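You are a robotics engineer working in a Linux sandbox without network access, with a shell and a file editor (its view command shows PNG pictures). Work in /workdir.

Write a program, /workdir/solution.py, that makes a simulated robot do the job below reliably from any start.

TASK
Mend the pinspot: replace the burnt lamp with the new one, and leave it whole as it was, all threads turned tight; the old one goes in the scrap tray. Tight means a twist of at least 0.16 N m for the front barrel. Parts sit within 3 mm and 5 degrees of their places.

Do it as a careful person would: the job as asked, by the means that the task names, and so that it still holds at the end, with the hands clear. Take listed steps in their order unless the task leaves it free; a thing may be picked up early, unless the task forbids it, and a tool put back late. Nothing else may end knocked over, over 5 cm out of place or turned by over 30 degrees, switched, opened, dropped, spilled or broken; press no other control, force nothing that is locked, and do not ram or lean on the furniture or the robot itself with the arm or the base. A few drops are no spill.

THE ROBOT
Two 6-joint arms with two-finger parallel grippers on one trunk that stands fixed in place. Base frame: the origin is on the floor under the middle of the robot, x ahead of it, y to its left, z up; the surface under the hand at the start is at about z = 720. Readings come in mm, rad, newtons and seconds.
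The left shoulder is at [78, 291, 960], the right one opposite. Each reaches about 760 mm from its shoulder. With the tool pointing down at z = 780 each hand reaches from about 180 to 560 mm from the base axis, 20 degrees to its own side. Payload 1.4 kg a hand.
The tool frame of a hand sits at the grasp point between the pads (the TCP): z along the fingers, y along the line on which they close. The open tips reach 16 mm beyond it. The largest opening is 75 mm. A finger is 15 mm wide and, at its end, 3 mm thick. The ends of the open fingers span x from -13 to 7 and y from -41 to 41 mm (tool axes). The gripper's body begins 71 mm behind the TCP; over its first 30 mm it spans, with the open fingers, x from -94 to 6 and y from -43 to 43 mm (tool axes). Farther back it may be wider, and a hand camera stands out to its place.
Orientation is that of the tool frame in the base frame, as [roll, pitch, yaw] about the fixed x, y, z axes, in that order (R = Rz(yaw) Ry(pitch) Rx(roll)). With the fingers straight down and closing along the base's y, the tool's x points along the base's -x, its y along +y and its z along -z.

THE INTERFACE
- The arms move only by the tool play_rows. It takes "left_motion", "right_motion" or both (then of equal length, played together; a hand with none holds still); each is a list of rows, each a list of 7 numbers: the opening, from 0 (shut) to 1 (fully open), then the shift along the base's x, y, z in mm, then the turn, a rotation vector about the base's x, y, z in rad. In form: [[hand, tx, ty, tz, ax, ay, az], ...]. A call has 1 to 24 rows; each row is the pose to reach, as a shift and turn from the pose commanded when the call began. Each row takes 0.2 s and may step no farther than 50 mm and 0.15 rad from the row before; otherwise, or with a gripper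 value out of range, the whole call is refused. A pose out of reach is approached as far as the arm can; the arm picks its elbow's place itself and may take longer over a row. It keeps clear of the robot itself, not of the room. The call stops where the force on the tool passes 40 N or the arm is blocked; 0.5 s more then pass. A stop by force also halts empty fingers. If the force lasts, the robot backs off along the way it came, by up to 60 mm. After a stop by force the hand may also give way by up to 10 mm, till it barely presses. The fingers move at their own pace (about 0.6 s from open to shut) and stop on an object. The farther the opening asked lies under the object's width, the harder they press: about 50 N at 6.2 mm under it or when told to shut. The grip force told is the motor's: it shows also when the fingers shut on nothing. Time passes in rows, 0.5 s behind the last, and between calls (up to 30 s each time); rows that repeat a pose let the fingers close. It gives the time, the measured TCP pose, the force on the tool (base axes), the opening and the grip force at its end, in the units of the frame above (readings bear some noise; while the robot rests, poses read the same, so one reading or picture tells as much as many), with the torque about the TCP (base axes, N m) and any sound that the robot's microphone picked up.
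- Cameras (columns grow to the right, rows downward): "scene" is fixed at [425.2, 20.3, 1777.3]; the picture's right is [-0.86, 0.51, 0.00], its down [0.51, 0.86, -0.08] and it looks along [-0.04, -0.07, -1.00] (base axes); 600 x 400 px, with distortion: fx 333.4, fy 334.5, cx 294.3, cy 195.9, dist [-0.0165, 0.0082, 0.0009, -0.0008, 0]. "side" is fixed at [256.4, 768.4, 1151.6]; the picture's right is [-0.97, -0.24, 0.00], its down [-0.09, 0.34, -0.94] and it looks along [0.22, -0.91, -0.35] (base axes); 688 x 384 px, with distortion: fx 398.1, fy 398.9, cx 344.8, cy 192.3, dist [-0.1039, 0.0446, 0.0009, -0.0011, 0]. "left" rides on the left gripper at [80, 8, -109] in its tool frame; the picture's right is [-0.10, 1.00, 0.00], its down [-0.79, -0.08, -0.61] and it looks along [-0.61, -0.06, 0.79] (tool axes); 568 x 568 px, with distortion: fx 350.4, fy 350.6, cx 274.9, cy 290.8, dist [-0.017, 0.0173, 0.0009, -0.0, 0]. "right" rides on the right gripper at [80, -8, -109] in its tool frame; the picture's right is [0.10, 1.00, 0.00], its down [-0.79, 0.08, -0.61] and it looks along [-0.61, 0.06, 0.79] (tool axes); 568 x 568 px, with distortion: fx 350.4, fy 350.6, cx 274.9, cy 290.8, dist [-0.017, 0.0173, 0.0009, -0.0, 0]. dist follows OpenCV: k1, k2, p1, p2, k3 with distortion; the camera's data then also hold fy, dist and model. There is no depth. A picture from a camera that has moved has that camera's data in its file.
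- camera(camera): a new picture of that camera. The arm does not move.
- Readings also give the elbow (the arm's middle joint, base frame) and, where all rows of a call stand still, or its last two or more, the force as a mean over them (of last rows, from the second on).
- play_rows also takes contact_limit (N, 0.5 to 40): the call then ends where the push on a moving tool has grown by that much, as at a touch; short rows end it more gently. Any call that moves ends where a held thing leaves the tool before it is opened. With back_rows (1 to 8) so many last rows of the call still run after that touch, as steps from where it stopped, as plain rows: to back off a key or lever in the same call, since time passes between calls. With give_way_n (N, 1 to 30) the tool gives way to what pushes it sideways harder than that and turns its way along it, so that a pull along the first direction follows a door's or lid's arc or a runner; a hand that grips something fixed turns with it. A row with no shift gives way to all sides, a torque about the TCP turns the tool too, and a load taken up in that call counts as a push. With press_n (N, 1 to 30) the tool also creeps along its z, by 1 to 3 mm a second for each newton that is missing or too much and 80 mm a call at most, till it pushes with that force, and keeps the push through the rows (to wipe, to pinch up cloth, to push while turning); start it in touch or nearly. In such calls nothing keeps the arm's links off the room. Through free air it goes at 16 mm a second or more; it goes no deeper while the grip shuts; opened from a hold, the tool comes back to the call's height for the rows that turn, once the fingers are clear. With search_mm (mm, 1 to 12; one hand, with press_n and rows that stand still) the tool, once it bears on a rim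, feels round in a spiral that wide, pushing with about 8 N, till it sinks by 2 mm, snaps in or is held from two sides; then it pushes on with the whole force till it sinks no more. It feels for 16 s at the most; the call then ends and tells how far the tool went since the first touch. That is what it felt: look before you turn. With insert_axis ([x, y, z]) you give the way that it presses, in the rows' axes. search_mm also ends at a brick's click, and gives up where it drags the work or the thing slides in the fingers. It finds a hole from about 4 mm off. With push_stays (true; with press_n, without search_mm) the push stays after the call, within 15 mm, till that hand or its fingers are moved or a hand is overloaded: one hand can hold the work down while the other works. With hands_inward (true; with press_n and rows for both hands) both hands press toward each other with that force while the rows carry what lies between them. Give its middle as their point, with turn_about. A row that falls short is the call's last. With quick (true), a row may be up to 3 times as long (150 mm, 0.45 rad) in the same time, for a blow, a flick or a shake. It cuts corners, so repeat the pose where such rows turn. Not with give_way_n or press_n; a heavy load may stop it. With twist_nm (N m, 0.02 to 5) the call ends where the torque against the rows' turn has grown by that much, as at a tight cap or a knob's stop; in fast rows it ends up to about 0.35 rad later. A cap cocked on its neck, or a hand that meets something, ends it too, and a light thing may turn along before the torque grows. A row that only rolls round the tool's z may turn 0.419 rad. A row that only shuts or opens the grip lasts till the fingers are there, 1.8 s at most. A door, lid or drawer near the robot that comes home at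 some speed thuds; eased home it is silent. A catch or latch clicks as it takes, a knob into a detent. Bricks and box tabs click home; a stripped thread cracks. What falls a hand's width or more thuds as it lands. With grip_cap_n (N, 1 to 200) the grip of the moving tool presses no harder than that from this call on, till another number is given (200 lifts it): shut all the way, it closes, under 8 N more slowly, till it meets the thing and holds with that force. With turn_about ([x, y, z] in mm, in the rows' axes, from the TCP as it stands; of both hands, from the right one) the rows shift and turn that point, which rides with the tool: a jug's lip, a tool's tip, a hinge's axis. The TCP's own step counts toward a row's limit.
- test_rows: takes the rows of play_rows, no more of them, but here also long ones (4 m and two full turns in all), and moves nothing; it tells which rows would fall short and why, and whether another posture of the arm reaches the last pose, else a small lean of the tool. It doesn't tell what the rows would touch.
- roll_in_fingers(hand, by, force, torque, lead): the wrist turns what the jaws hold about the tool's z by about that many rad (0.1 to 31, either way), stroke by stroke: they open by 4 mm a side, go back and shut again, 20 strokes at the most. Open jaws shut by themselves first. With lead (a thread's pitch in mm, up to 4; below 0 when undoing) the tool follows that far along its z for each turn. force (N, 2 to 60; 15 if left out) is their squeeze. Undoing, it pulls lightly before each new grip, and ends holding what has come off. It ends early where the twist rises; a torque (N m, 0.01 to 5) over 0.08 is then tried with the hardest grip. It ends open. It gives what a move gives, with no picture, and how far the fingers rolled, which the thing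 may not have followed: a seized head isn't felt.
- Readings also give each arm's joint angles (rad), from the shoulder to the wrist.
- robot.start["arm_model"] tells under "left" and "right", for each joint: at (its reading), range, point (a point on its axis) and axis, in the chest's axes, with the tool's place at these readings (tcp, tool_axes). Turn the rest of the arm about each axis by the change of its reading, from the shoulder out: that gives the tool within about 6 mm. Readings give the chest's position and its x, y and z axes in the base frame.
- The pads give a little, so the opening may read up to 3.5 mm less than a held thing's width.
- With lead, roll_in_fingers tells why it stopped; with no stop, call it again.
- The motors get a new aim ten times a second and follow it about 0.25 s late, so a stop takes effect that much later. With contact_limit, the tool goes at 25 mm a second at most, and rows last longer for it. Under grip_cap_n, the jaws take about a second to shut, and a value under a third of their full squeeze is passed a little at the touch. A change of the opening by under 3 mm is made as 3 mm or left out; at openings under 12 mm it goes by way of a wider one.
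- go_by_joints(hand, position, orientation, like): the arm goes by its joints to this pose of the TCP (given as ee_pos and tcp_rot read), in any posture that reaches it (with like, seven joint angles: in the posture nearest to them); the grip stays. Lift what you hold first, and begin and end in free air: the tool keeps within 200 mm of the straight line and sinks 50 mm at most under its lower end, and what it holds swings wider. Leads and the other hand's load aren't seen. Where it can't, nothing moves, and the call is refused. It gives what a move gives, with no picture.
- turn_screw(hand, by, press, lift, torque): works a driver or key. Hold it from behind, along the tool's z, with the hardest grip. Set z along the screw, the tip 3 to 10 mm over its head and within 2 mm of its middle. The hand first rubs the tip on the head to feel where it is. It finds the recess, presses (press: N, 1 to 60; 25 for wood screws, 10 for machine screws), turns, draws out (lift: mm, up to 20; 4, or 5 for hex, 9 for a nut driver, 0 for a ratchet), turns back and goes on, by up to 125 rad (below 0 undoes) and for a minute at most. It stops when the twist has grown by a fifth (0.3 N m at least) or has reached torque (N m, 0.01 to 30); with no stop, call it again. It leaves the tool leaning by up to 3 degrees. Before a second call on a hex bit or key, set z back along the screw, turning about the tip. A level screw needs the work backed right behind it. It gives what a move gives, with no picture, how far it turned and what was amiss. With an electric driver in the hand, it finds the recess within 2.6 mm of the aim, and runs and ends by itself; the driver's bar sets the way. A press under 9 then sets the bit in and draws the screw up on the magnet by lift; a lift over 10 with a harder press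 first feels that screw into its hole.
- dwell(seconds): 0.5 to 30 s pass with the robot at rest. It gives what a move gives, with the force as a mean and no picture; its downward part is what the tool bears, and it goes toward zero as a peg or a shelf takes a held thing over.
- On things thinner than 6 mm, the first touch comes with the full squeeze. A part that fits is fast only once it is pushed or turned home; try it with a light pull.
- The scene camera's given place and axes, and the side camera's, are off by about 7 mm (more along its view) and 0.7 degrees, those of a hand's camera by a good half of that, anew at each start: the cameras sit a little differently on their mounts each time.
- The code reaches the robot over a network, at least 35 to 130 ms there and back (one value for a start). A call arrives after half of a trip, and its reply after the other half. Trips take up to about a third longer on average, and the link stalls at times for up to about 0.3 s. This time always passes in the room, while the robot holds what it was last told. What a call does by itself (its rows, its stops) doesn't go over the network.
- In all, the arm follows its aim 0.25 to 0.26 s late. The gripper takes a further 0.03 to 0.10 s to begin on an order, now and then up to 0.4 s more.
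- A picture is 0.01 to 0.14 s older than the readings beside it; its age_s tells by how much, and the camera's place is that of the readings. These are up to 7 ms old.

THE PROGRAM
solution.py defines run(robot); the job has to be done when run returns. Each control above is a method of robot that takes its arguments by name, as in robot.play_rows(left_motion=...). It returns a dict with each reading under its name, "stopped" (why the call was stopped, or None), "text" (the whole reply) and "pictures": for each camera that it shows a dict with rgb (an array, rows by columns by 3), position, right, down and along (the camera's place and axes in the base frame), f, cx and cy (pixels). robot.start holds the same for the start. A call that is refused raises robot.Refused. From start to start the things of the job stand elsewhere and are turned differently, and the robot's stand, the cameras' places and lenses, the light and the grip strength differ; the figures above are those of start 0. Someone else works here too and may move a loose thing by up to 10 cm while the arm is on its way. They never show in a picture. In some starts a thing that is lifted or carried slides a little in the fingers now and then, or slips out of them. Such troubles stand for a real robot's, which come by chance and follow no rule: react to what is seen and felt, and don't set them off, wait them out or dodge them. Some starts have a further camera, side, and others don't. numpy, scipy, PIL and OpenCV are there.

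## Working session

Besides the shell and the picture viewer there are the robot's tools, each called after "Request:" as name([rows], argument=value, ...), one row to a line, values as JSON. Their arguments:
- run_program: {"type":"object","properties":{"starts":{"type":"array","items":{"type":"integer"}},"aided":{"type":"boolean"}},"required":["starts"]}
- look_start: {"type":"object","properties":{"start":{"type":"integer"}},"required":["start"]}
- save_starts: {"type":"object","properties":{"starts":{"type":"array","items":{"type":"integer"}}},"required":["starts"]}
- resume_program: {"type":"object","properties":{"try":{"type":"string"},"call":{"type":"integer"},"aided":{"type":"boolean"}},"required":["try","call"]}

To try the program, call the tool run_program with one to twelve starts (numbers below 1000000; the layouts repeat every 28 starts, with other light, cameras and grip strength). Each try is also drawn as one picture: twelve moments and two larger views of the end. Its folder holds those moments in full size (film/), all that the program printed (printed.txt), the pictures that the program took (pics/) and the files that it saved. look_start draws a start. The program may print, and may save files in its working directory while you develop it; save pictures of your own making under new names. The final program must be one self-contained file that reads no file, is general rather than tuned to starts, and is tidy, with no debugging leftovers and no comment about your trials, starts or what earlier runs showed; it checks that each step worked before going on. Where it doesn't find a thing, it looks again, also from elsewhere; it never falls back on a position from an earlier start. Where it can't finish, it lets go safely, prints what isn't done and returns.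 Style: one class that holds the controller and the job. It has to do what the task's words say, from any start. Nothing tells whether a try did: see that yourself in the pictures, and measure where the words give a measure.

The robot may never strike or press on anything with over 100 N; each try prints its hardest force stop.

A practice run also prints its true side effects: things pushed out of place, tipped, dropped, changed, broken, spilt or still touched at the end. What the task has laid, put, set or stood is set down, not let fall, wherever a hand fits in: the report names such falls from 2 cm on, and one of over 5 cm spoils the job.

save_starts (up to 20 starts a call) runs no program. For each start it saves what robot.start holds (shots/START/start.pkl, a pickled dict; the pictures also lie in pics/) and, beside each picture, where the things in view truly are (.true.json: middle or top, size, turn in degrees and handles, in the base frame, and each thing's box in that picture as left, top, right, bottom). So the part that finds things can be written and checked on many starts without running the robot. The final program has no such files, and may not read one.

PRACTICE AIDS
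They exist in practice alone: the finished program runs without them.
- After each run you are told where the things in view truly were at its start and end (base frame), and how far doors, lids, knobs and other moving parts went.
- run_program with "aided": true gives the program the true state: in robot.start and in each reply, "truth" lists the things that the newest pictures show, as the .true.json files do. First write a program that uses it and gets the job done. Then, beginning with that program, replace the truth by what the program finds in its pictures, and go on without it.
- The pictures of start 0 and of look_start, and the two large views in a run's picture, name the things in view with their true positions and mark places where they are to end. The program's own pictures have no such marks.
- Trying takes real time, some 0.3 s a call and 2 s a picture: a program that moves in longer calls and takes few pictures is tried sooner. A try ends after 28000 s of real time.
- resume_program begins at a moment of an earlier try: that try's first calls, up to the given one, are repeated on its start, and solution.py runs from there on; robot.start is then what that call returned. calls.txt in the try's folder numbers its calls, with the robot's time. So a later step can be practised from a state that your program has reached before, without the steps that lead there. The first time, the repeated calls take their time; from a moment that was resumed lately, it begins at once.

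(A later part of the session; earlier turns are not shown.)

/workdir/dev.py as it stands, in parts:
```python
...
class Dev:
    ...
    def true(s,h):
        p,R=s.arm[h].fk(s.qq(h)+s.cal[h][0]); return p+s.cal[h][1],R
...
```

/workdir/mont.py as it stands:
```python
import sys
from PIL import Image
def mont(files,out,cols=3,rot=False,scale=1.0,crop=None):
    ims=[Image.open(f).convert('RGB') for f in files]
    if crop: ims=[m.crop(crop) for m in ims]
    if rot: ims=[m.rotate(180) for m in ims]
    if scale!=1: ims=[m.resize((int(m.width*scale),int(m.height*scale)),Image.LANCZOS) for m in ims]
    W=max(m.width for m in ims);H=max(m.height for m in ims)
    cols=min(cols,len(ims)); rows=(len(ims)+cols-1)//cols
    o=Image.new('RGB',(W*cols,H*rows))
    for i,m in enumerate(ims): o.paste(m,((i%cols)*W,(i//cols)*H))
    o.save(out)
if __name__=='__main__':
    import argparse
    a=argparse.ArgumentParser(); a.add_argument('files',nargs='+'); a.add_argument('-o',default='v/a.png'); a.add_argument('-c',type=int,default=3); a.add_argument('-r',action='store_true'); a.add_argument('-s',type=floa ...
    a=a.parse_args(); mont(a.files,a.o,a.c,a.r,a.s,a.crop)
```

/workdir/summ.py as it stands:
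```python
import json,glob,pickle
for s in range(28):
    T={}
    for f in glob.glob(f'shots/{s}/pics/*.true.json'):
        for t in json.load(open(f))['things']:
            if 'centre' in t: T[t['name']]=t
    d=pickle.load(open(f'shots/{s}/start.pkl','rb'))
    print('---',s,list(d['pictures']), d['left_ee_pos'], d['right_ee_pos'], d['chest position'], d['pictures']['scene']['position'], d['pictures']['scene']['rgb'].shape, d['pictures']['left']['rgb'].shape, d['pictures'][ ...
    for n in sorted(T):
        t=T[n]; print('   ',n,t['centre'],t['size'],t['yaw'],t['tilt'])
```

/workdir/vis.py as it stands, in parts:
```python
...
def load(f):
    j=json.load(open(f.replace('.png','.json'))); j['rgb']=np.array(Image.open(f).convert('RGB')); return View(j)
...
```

```bash
cd /workdir && rm -f cal1.pkl cal2.pkl; cat t8.py t9.py t10.py; df -h /workdir; du -sh runs; ls runs; ls runs/011_start0 runs/011_start0/pics; python summ.py | head -24
```

```text
import glob,pickle
from fit import *
np.set_printoptions(precision=2,suppress=True,linewidth=170)
V,NOM,MT=pickle.load(open('mount.pkl','rb'))
p=dict(PAR); p.update({'th': 10.5, 'lx0': -54.58, 'lx1': -38.28, 'ly': 35.36, 'lz': 10.7, 'r': 28.2})
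out={}
for s in(0,1,2,3,5,6):
    log=pickle.load(open(f'runs/006_start{s}/log.pkl','rb'))
    O=np.array([t['centre'] for t in log[0][3] if t['name']=='front barrel'][0]); O[2]=720
    for h in('left','right'):
        L=[l for l in log if l[0]=='cam' and h in l[2]][3:]; o=[]
        for l in L:
            v=View(l[2][h]); rd=l[1]; v.mask=gmask(v,*MT[s,h],75)
            Rt=mat(rd[h+'_tcp_rot']); C=rd[h+'_ee_pos']+Rt@MT[s,h][0]-O; R=Rt@MT[s,h][1]
            E,ok=body_edges(C,p); C1,R1,sc=coarse(v,E[ok],C,R)
            C1,R1,f=refine(v,lambda C:body_edges(C,p),C1,R1,Ls=(10,10,7,7,5,3,2,2))
            o.append((rd,v,C1,R1,f))
        print(s,h,[f"{x[4]['good']}/{x[4]['tot']}" for x in o])
        out[s,h]=(O,log[0][1],o)
pickle.dump(out,open('cal1.pkl','wb'))
import pickle,sys
from fit import *
np.set_printoptions(precision=2,suppress=True,linewidth=170)
V,NOM,MT=pickle.load(open('mount.pkl','rb')); D=pickle.load(open('cal1.pkl','rb'))
p=dict(PAR); p.update({'th': 10.5, 'lx0': -54.58, 'lx1': -38.28, 'ly': 35.36, 'lz': 10.7, 'r': 28.2,'bias':0,'rt':27.5,'rr':1.5,'top':151})
keys=['th','lx0','lx1','ly','lz','r','bias','rb','rt','top']
def grav(A,q):
    p,R,P,X=A.fk(q,True)
    ms=[((P[1]+P[2])/2,1.3,1),((P[2]+P[3])/2,1.0,2),(P[3],.4,3),(P[4],.35,4),(P[5]+R[:,2]*30,.7,5)]
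    return np.array([sum(X[j]@np.cross((c-P[j])/1000,[0,0,-9.81*m]) for c,m,k in ms if k>=j) for j in range(6)])
# shape first, with free poses
for rep in range(4):
    H=np.zeros((10,10)); b=np.zeros(10); good=0
    for k,(O,st,o) in D.items():
        for i,(rd,v,C,R,f) in enumerate(o):
            C,R,f=refine(v,lambda C:body_edges(C,p),C,R,Ls=(3,2)); o[i]=(rd,v,C,R,f); good+=f['good']
            def res(x):
                pp=dict(p); pp.update({k:p[k]+d for k,d in zip(keys,x)}); E=body_edges(C,pp)[0][f['ok']]
                return ((v.proj(E[:,:3],C+x[10:13],rotv(x[13:]/100)@R)-f['q'])*f['n']).sum(1)+pp['bias']*E[:,9]
            r=res(np.zeros(16)); J=np.stack([(res(.01*e)-r)/.01 for e in np.eye(16)],1); w=1/(1+(r/.5)**2)**2
            h=J.T@(J*w[:,None])+1e-4*np.eye(16); g=J.T@(w*r); K=h[:10,10:]@np.linalg.inv(h[10:,10:])
            H+=h[:10,:10]-K@h[10:,:10]; b+=g[:10]-K@g[10:]
    x=-np.linalg.solve(H,b); p.update({k:p[k]+d for k,d in zip(keys,x)}); print(good,{k:round(float(p[k]),2) for k in keys})
pickle.dump((D,p),open('cal2.pkl','wb'))
ims=[]
for k,i in(((0,'left'),1),((0,'left'),2),((1,'left'),5),((2,'right'),8)):
    rd,v,C,R,f=D[k][2][i]; E,ok=body_edges(C,p); u=v.proj(E[:,:3],C,R); g=np.zeros(len(E),bool); g[np.flatnonzero(f['ok'])[abs(f['r'])<1]]=1
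    im=draw(v,u[g]); im=draw(v,u[~g&ok],(255,0,0),img=im); ims.append(im[::-1,::-1][330:,330:830])
Image.fromarray(np.hstack(ims)).save('v/a.png')
import pickle,sys
from fit import *
from scipy.optimize import least_squares
np.set_printoptions(precision=2,suppress=True,linewidth=190)
V,NOM,MT=pickle.load(open('mount.pkl','rb')); D,p=pickle.load(open('cal2.pkl','rb'))
def grav(A,q):
    p,R,P,X=A.fk(q,True)
    ms=[((P[1]+P[2])/2,1.3,1),((P[2]+P[3])/2,1.0,2),(P[3],.4,3),(P[4],.35,4),(P[5]+R[:,2]*30,.7,5)]
    return np.array([sum(X[j]@np.cross((c-P[j])/1000,[0,0,-9.81*m]) for c,m,k in ms if k>=j) for j in range(6)])
DD={}
for k,(O,st,o) in D.items():
    h=k[1]; A=Arm(st,h); L=[]; qp=None
    for rd,v,C,R,f in o:
        q=np.array(rd[h+'_joint angles'])[IDX]; pr,Rr=np.array(rd[h+'_ee_pos']),mat(rd[h+'_tcp_rot']); q=A.ik(pr,Rr,q)
        W=np.linalg.cholesky(np.linalg.inv(np.linalg.inv(f['H'])*.3**2*2+np.diag([.15**2]*3+[.7e-3**2]*3))).T
        L.append((q,grav(A,q),np.tanh((q-qp)/.01) if qp is not None else 0*q,C+O+[0,0,2],R,W)); qp=q
    DD[k]=(A,O,L)
pickle.dump(DD,open('cal3.pkl','wb'))
def pred(k,x,l):
    A,O,_=DD[k]; q,t,mv=l[:3]; x=x.reshape(-1,6)
    p,Rt=A.fk(q+(x[0]+x[3]*(t-[0,8,5,.4,0,0])+x[4]*mv+x[5]*(q-[.65,.45,1.6,1,1.57,0]))/57.3)
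    c=MT[k][0]+x[1,:3]; r=rotv(x[1,3:]/57.3)@MT[k][1]
    B=rotv(x[2,3:]/57.3); o=O+[0,0,130]
    return B@(p+Rt@c-o)+o+x[2,:3],B@Rt@r
for name,on in dict(T=[0,0,0,0],base=[1,0,0,0],grav=[1,1,0,0],lash=[1,0,1,0],gain=[1,0,0,1],Tgrav=[0,1,0,0]).items():
    sd=np.r_[[5]*6,[.7]*3,[.3]*3,[30]*3,[2*on[0]]*3,np.array([0,.3,.3,1,1,0])*on[1],np.full(6,.3)*on[2],np.full(6,2)*on[3]]
    act=np.flatnonzero(sd); tot=0; X=[]; E=[]
    for k,(A,O,L) in DD.items():
        def full(y): x=np.zeros(36); x[act]=y*sd[act]; return x
        def res(y):
            o=[]
            for l in L:
                c,r=pred(k,full(y),l); o.append(l[5]@np.r_[c-l[3],logr(r@l[4].T)])
            return np.r_[np.concatenate(o),y]
        r=least_squares(res,np.zeros(len(act)),loss='soft_l1',max_nfev=12); x=full(r.x); tot+=r.cost; X.append(x)
        for l in L:
            c,rr=pred(k,x,l); tcp=c-rr@MT[k][1].T@MT[k][0]; dR=l[4]@rr.T
            E.append(np.r_[l[3]+dR@(tcp-c)-tcp,np.degrees(logr(dR))])
    X=np.array(X); print(name,round(tot),'median abs tcp err',np.median(np.abs(E),0),'90%',np.percentile(np.abs(E),90,axis=0))
    if name=='base': print(X[:,:18].round(1))
    if name in('grav','lash','gain','Tgrav'): j={'grav':18,'lash':24,'gain':30,'Tgrav':18}[name]; print('  mean',X[:,j:j+6].mean(0),'sd',X[:,j:j+6].std(0))
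Filesystem      Size  Used Avail Use% Mounted on
/dev/vda        252G  2.1G   80G   3% /
476M	runs
003_start4
004_start0
005_start0
006_start0
006_start1
006_start2
006_start3
006_start5
006_start6
007_start0
008_start0
009_start0
010_start0
011_start0
runs/011_start0:
calls.txt
film
film.png
log.pkl
pics
printed.txt
solution.py

runs/011_start0/pics:
167_left.json
167_left.png
169_left.json
169_left.png
174_left.json
174_left.png
188_left.json
188_left.png
--- 0 ['scene', 'right', 'left', 'side'] [288.5, 163.6, 990.6] [307.9, -129.3, 989.2] [0.1, 0.3, 959.8] [ 425.2   20.3 1777.3] (400, 600, 3) (568, 568, 3) 350.4
    amber filter lens [405.0, 30.0, 848.0] [45.0, 45.0, 20.0] -90.0 0
    front barrel [405.0, 30.0, 826.0] [56.0, 56.0, 92.0] -90.0 0
    lamp block [326.0, 314.0, 729.0] [60.0, 60.0, 18.0] -77.0 0
    new lamp [422.0, 278.0, 734.0] [34.0, 34.0, 47.0] -62.0 75
    pinspot body [405.0, 30.0, 758.0] [150.0, 120.0, 76.0] -90.0 0
    scrap tray [408.0, -300.0, 736.0] [150.0, 110.0, 32.0] -52.0 0
--- 1 ['scene', 'right', 'left', 'side'] [302.5, 139.2, 989.3] [296.7, -151.1, 989.2] [-0.1, 0.0, 960.1] [  18.3  222.2 2042.5] (400, 600, 3) (568, 568, 3) 350.4
    amber filter lens [455.0, -20.0, 848.0] [45.0, 45.0, 20.0] -90.0 0
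    front barrel [455.0, -20.0, 826.0] [56.0, 56.0, 92.0] -90.0 0
    lamp block [398.0, 225.0, 729.0] [60.0, 60.0, 18.0] -118.0 0
    new lamp [438.0, 264.0, 733.0] [34.0, 34.0, 47.0] 97.0 75
    pinspot body [455.0, -20.0, 758.0] [150.0, 120.0, 76.0] -90.0 0
    pinspot leaflet [679.0, -52.0, 853.0] [420.0, 193.0, 265.0] -94.0 0
    scrap tray [390.0, -321.0, 736.0] [150.0, 110.0, 32.0] -61.0 0
--- 2 ['scene', 'right', 'left', 'side'] [261.3, 86.6, 989.3] [358.9, -214.3, 988.8] [-0.0, 0.1, 960.1] [ 290.2 -282.9 1700.6] (400, 600, 3) (568, 568, 3) 350.4
    amber filter lens [455.0, -20.0, 848.0] [45.0, 45.0, 20.0] -90.0 0
    front barrel [455.0, -20.0, 826.0] [56.0, 56.0, 92.0] -90.0 0
    lamp block [383.0, 156.0, 729.0] [60.0, 60.0, 18.0] -62.0 0
    new lamp [523.0, 154.0, 734.0] [34.0, 34.0, 47.0] 116.0 75
    pinspot body [455.0, -20.0, 758.0] [150.0, 120.0, 76.0] -90.0 0
    scrap tray [459.0, -298.0, 736.0] [150.0, 110.0, 32.0] -62.0 0
--- 3 ['scene', 'right', 'left', 'side'] [298.9, 148.0, 1023.4] [289.9, -166.6, 989.2] [0.0, 0.1, 960.0] [ 253.6  -46.3 1738.1] (400, 600, 3) (568, 568, 3) 350.4
    amber filter lens [455.0, -20.0, 848.0] [45.0, 45.0, 20.0] -90.0 0
```

View /workdir/start0/pics/000_side.png

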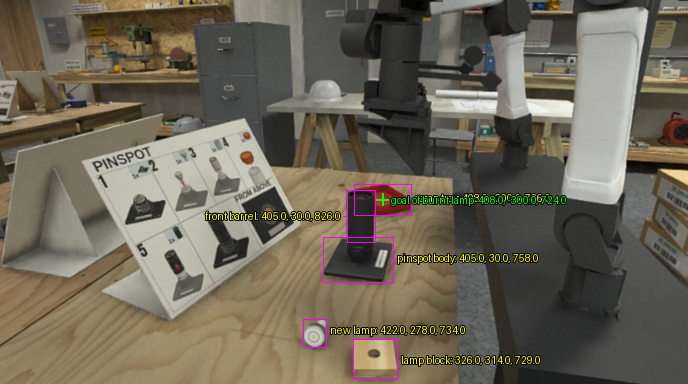

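View /workdir/start0/pics/000_scene.png

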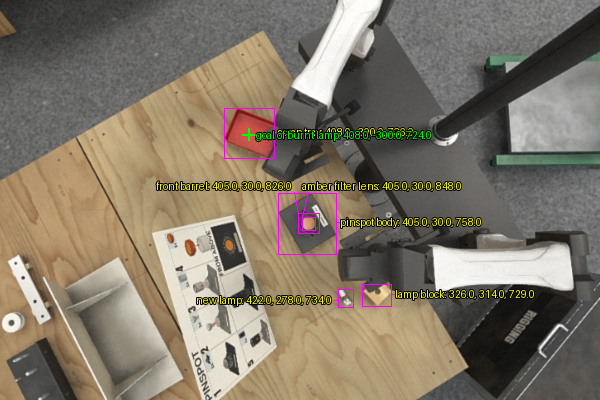

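View /workdir/start0/pics/000_left.png

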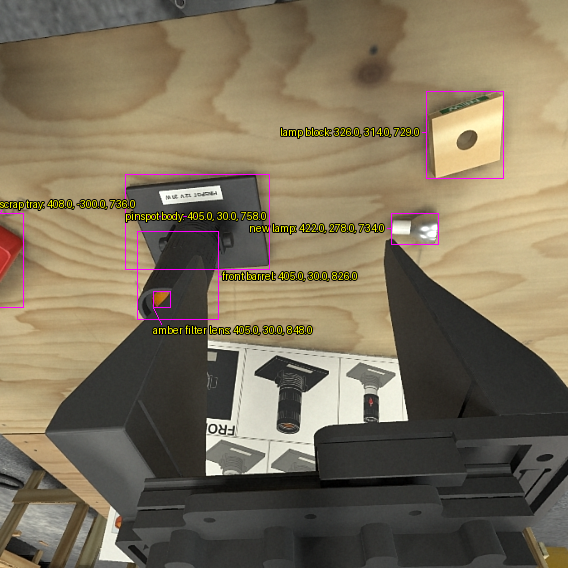

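```bash
cd /workdir && ls shots/0/pics; python mont.py $(for i in $(seq 0 13); do ls shots/$i/pics/*left.png; done) -c 5 -r -s 0.62 -o v/a.png; python mont.py $(for i in $(seq 14 27); do ls shots/$i/pics/*left.png; done) -c 5 -r -s 0.62 -o v/b.png; python - <<'E'
import json,glob,pickle
for s in range(28):
    T={}
    for f in glob.glob(f'shots/{s}/pics/*.true.json'):
        for t in json.load(open(f))['things']:
            if 'centre' in t: T[t['name']]=t
    d=pickle.load(open(f'shots/{s}/start.pkl','rb'))
    g=lambda n:(f"({T[n]['centre'][0]:.0f},{T[n]['centre'][1]:.0f},y{T[n]['yaw']:.0f})" if n in T else '-')
    print(s,'side' in d['pictures'],'pin',g('pinspot body'),'new',g('new lamp'),T.get('new lamp',{}).get('tilt'),'blk',g('lamp block'),'tray',g('scrap tray'),'leaf',g('pinspot leaflet'),[n for n in T if n not in('pinspot body','new lamp','lamp block','scrap tray','pinspot leaflet','amber filter lens','front barrel')],[round(x) for x in d['left_ee_pos']],[round(x) for x in d['right_ee_pos']])
E
```

```text
000_left.json
000_left.png
000_left.true.json
000_right.json
000_right.png
000_right.true.json
000_scene.json
000_scene.png
000_scene.true.json
000_side.json
000_side.png
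000_side.true.json
0 True pin (405,30,y-90) new (422,278,y-62) 75 blk (326,314,y-77) tray (408,-300,y-52) leaf - [] [288, 164, 991] [308, -129, 989]
1 True pin (455,-20,y-90) new (438,264,y97) 75 blk (398,225,y-118) tray (390,-321,y-61) leaf (679,-52,y-94) [] [302, 139, 989] [297, -151, 989]
2 True pin (455,-20,y-90) new (523,154,y116) 75 blk (383,156,y-62) tray (459,-298,y-62) leaf - [] [261, 87, 989] [359, -214, 989]
3 True pin (455,-20,y-90) new (574,183,y-162) 75 blk (490,154,y-90) tray (347,-197,y-93) leaf - [] [299, 148, 1023] [290, -167, 989]
4 True pin (355,30,y-90) new (411,350,y86) 75 blk (280,180,y-79) tray (283,-200,y-95) leaf (577,121,y-90) [] [292, 163, 989] [262, -73, 989]
5 True pin (505,30,y-90) new (447,225,y120) 75 blk (516,350,y-121) tray (445,-190,y-113) leaf - [] [294, 158, 990] [304, -129, 990]
6 True pin (505,-70,y-90) new (396,46,y-113) 75 blk (477,256,y-90) tray (452,-355,y-91) leaf - [] [270, 45, 1014] [306, -248, 989]
7 True pin (505,30,y-90) new (495,205,y-145) 75 blk (517,294,y-99) tray (400,-177,y-86) leaf - [] [281, 177, 989] [314, -117, 989]
8 True pin (455,30,y-90) new (618,90,y-52) 75 blk (595,304,y-106) tray (460,-256,y-82) leaf - [] [303, 141, 990] [310, -121, 989]
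9 True pin (355,30,y-90) new (497,179,y-151) 75 blk (378,349,y-110) tray (326,-274,y-113) leaf (579,-105,y-82) [] [296, 153, 990] [306, -126, 990]
10 True pin (405,30,y-90) new (535,275,y-20) 75 blk (436,294,y-117) tray (477,-284,y-80) leaf - [] [255, 95, 1022] [260, -86, 1010]
11 True pin (505,-70,y-90) new (455,43,y-106) 75 blk (504,214,y-99) tray (441,-392,y-61) leaf - [] [267, 68, 989] [335, -208, 989]
12 True pin (505,30,y-90) new (619,159,y-23) 75 blk (513,312,y-102) tray (525,-307,y-82) leaf - [] [296, 155, 990] [295, -155, 990]
13 True pin (505,-70,y-90) new (377,82,y-5) 75 blk - tray (450,-357,y-88) leaf - [] [272, 38, 990] [292, -162, 1015]
14 True pin (405,30,y-90) new (407,350,y129) 75 blk (330,243,y-114) tray (347,-256,y-100) leaf (683,-55,y-95) [] [299, 150, 990] [313, -114, 989]
15 True pin (505,30,y-90) new (525,167,y132) 75 blk - tray (471,-205,y-105) leaf - [] [292, 164, 990] [258, -92, 1010]
16 True pin (455,-20,y-90) new (509,201,y162) 75 blk (422,317,y-90) tray (500,-230,y-123) leaf - [] [305, 140, 991] [241, -126, 1033]
17 True pin (505,30,y-90) new (584,153,y-142) 75 blk (513,337,y-72) tray (506,-167,y-105) leaf - [] [288, 171, 990] [311, -125, 990]
18 True pin (505,30,y-90) new (458,191,y-177) 75 blk (582,352,y-119) tray (481,-217,y-99) leaf - [] [299, 147, 990] [253, -102, 1015]
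19 True pin (505,-120,y-90) new (439,115,y-162) 75 blk - tray (448,-441,y-113) leaf - [] [271, 46, 990] [301, -254, 989]
20 True pin (455,80,y-90) new (492,310,y117) 75 blk (490,412,y-87) tray (397,-220,y-98) leaf (673,157,y-95) [] [317, 235, 989] [266, -60, 989]
21 True pin (505,30,y-90) new (406,195,y-162) 75 blk - tray (467,-158,y-114) leaf - [] [287, 173, 989] [256, -95, 1022]
22 True pin (455,30,y-90) new (303,311,y-118) 75 blk (404,207,y-101) tray (517,-248,y-85) leaf - [] [285, 176, 1016] [263, -82, 989]
23 True pin (505,30,y-90) new (363,112,y174) 75 blk (478,349,y-78) tray (459,-229,y-129) leaf - [] [295, 154, 989] [255, -88, 990]
24 True pin (405,80,y-90) new (411,362,y-139) 75 blk (387,281,y-83) tray (453,-183,y-83) leaf (617,201,y-85) [] [304, 254, 989] [268, -48, 990]
25 True pin (405,130,y-90) new (508,222,y129) 75 blk (412,415,y-87) tray (307,-166,y-77) leaf - [] [319, 232, 989] [271, -34, 990]
26 True pin (455,30,y-90) new (409,187,y-151) 75 blk (626,285,y-118) tray (437,-250,y-93) leaf - [] [310, 125, 990] [264, -75, 989]
27 True pin (505,30,y-90) new (397,363,y-167) 75 blk (439,334,y-76) tray - leaf - [] [338, 205, 990] [249, -111, 1032]
```

View /workdir/v/a.png

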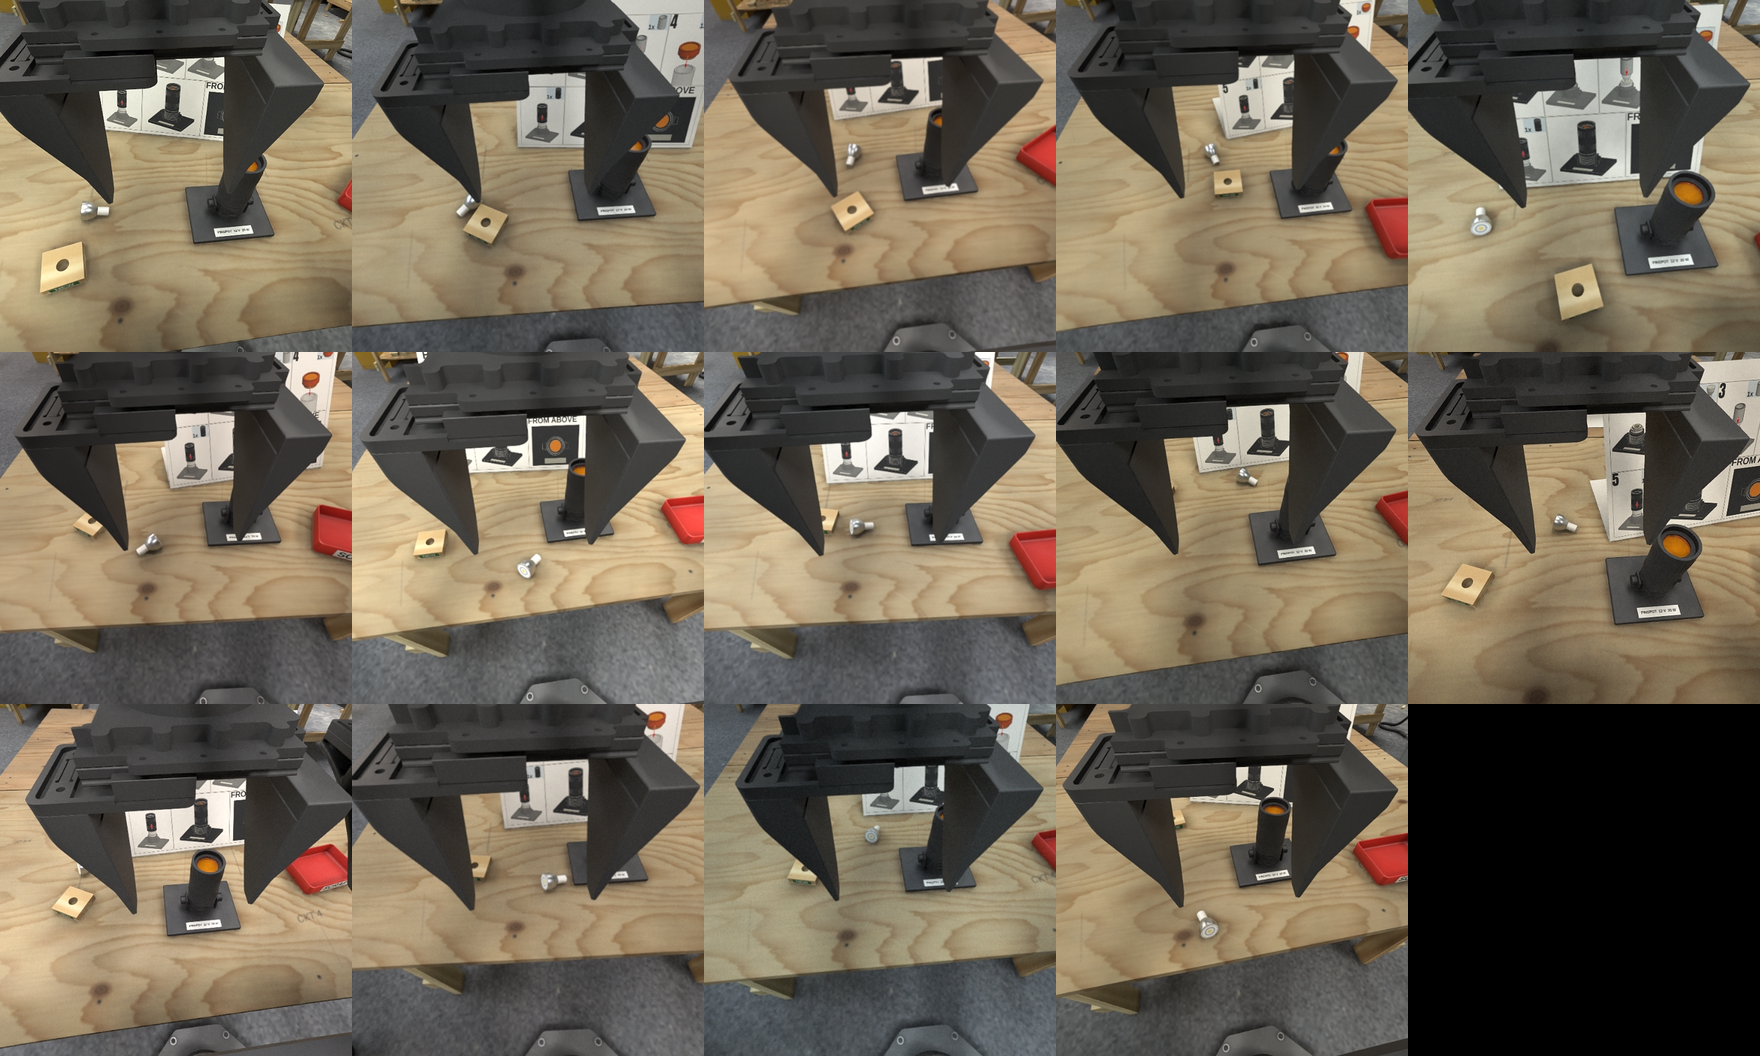

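View /workdir/v/b.png

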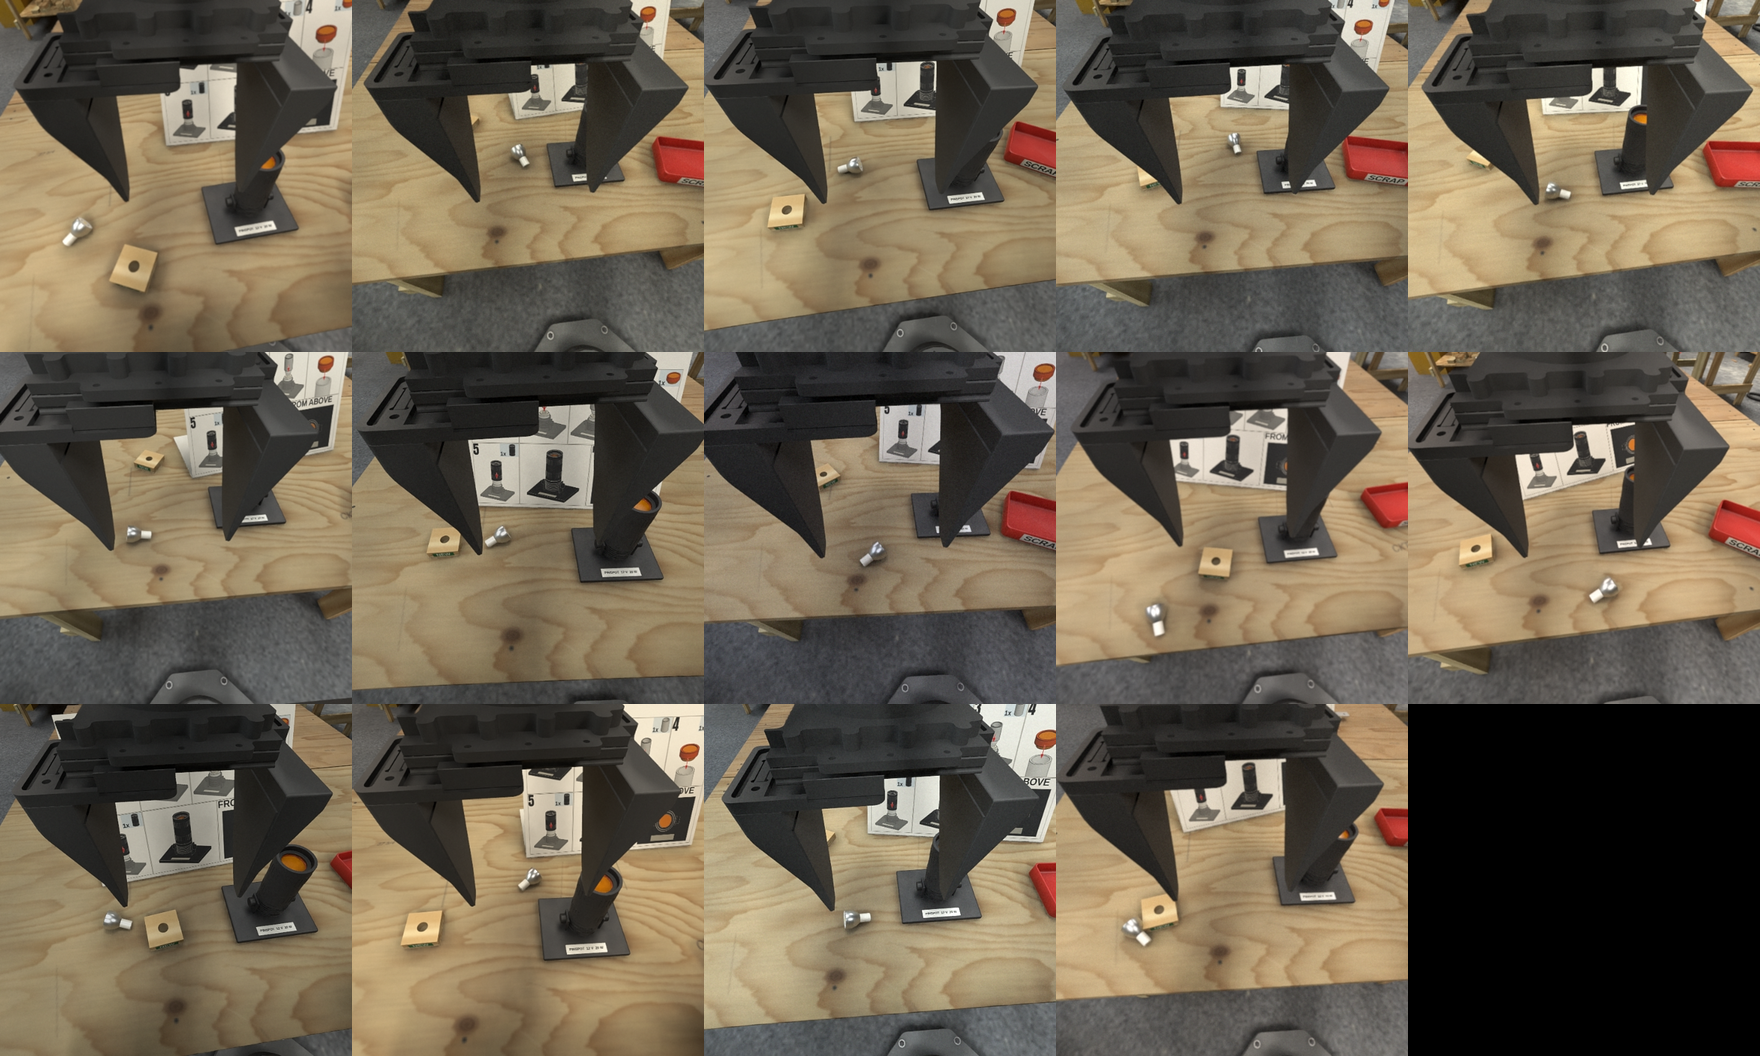

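```bash
cd /workdir && ls runs/009_start0/pics runs/010_start0/pics runs/008_start0/pics | grep -v json; python mont.py runs/009_start0/pics/*.png -c 4 -r -s 0.8 -o v/a.png; python mont.py runs/010_start0/pics/*.png runs/011_start0/pics/*.png -c 4 -r -s 0.8 -o v/b.png; cat runs/011_start0/printed.txt | head -40; tail -5 runs/011_start0/calls.txt | cut -c1-300
```

```text
runs/008_start0/pics:
000_left.png
000_right.png
000_scene.png
000_side.png
011_left.png
020_left.png
029_left.png
038_left.png
047_left.png
056_left.png
065_left.png
074_left.png
083_left.png
085_left.png
086_side.png

runs/009_start0/pics:
087_left.png
091_left.png
094_left.png
096_left.png
100_left.png
102_left.png
104_left.png
110_left.png
112_left.png
117_left.png
122_left.png
125_left.png
128_left.png
131_left.png
133_left.png

runs/010_start0/pics:
139_left.png
141_left.png
146_left.png
149_left.png
151_left.png
154_left.png
156_left.png
165_left.png
above    t200 p[404.83  30.68 836.53] F[-7.4  5.   0.5] T[-0.05 -0.06  0.03] o33.4 g19.0  
     truth burnt lamp [404.0, 30.0, 823.0] [34.0, 34.0, 47.0] yaw -42.0 tilt 1
in       t203 p[405.43  29.53 822.22] F[ 0.  -0.8  0.1] T[0.03 0.06 0.03] o33.4 g20.0  
     truth burnt lamp [405.0, 30.0, 808.0] [34.0, 34.0, 47.0] yaw -42.0 tilt 1
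       dq [  4  21  -8 -13   9   2] tau [-0.25  0.05  0.13  0.06  0.12 -0.04]
push     t205 p[405.42  29.94 819.06] F[-1.1  1.   2. ] T[-0.02 -0.04 -0.01] o33.4 g29.8  
       dq [ 4 27 -1 -4  4  1] tau [ 0.05  0.67  0.03 -0.28 -0.05  0.06]
push     t207 p[404.9   29.52 818.72] F[-0.3  0.1  4.6] T[-0.04  0.01  0.02] o33.4 g29.4  
       dq [ 2 38  9 -2  0 -1] tau [-0.02  1.9   1.06  0.03 -0.   -0.02]
push     t208 p[405.22  30.04 818.5 ] F[-0.5  1.   6.9] T[ 0.   -0.07 -0.02] o33.2 g30.1  
       dq [ 4 50 18  1 -1  0] tau [ 0.2   2.79  1.42 -0.07 -0.21  0.05]
push     t210 p[404.49  29.92 817.32] F[ 0.2 -0.1  8.7] T[-0.22 -0.26  0.02] o33.2 g30.3  heard: snap
       dq [ 2 64 18 13 -6 -1] tau [ 0.04  4.01  2.58  0.55 -0.11 -0.14]
push     t212 p[404.19  30.12 817.12] F[-0.8  0.1 11.8] T[-0.12 -0.15  0.02] o33.2 g29.9  
       dq [ 3 78 25 18 -7 -1] tau [-0.15  5.02  2.88  0.23 -0.07 -0.07]
push     t213 p[403.68  30.2  816.87] F[-0.6  1.  13.5] T[-0.2  -0.26  0.  ] o33.2 g28.5  
       dq [  2  90  33  20 -12  -1] tau [ 0.19  5.8   3.29  0.29 -0.24 -0.06]
push     t215 p[403.18  30.39 816.59] F[-2.3  2.4 17.3] T[-0.22 -0.22  0.06] o33.2 g29.0  
       dq [  2 101  44  19 -14   1] tau [ 0.3   7.03  3.43 -0.22 -0.27 -0.02]
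push     t216 p[403.3   31.01 816.39] F[-0.2 -0.2 19.3] T[-0.09 -0.09  0.05] o33.2 g29.2  
       dq [  4 114  51  23 -15   0] tau [-0.07  8.15  4.86  0.43 -0.17 -0.1 ]
push     t218 p[401.65  29.94 816.25] F[-2.5  3.4 20.8] T[-0.18 -0.16 -0.03] o33.2 g29.5  
       dq [ -1 127  58  25 -19  -2] tau [ 0.5   8.28  3.93 -0.44 -0.4   0.13]
     truth burnt lamp [405.0, 30.0, 804.0] [34.0, 34.0, 47.0] yaw -42.0 tilt 0
     truth pinspot body [405.0, 30.0, 758.0] [150.0, 120.0, 76.0] yaw -90.0 tilt 0
152 213.2 s play_rows
153 214.7 s play_rows
154 216.3 s play_rows
155 217.8 s play_rows
156 217.9 s camera
```

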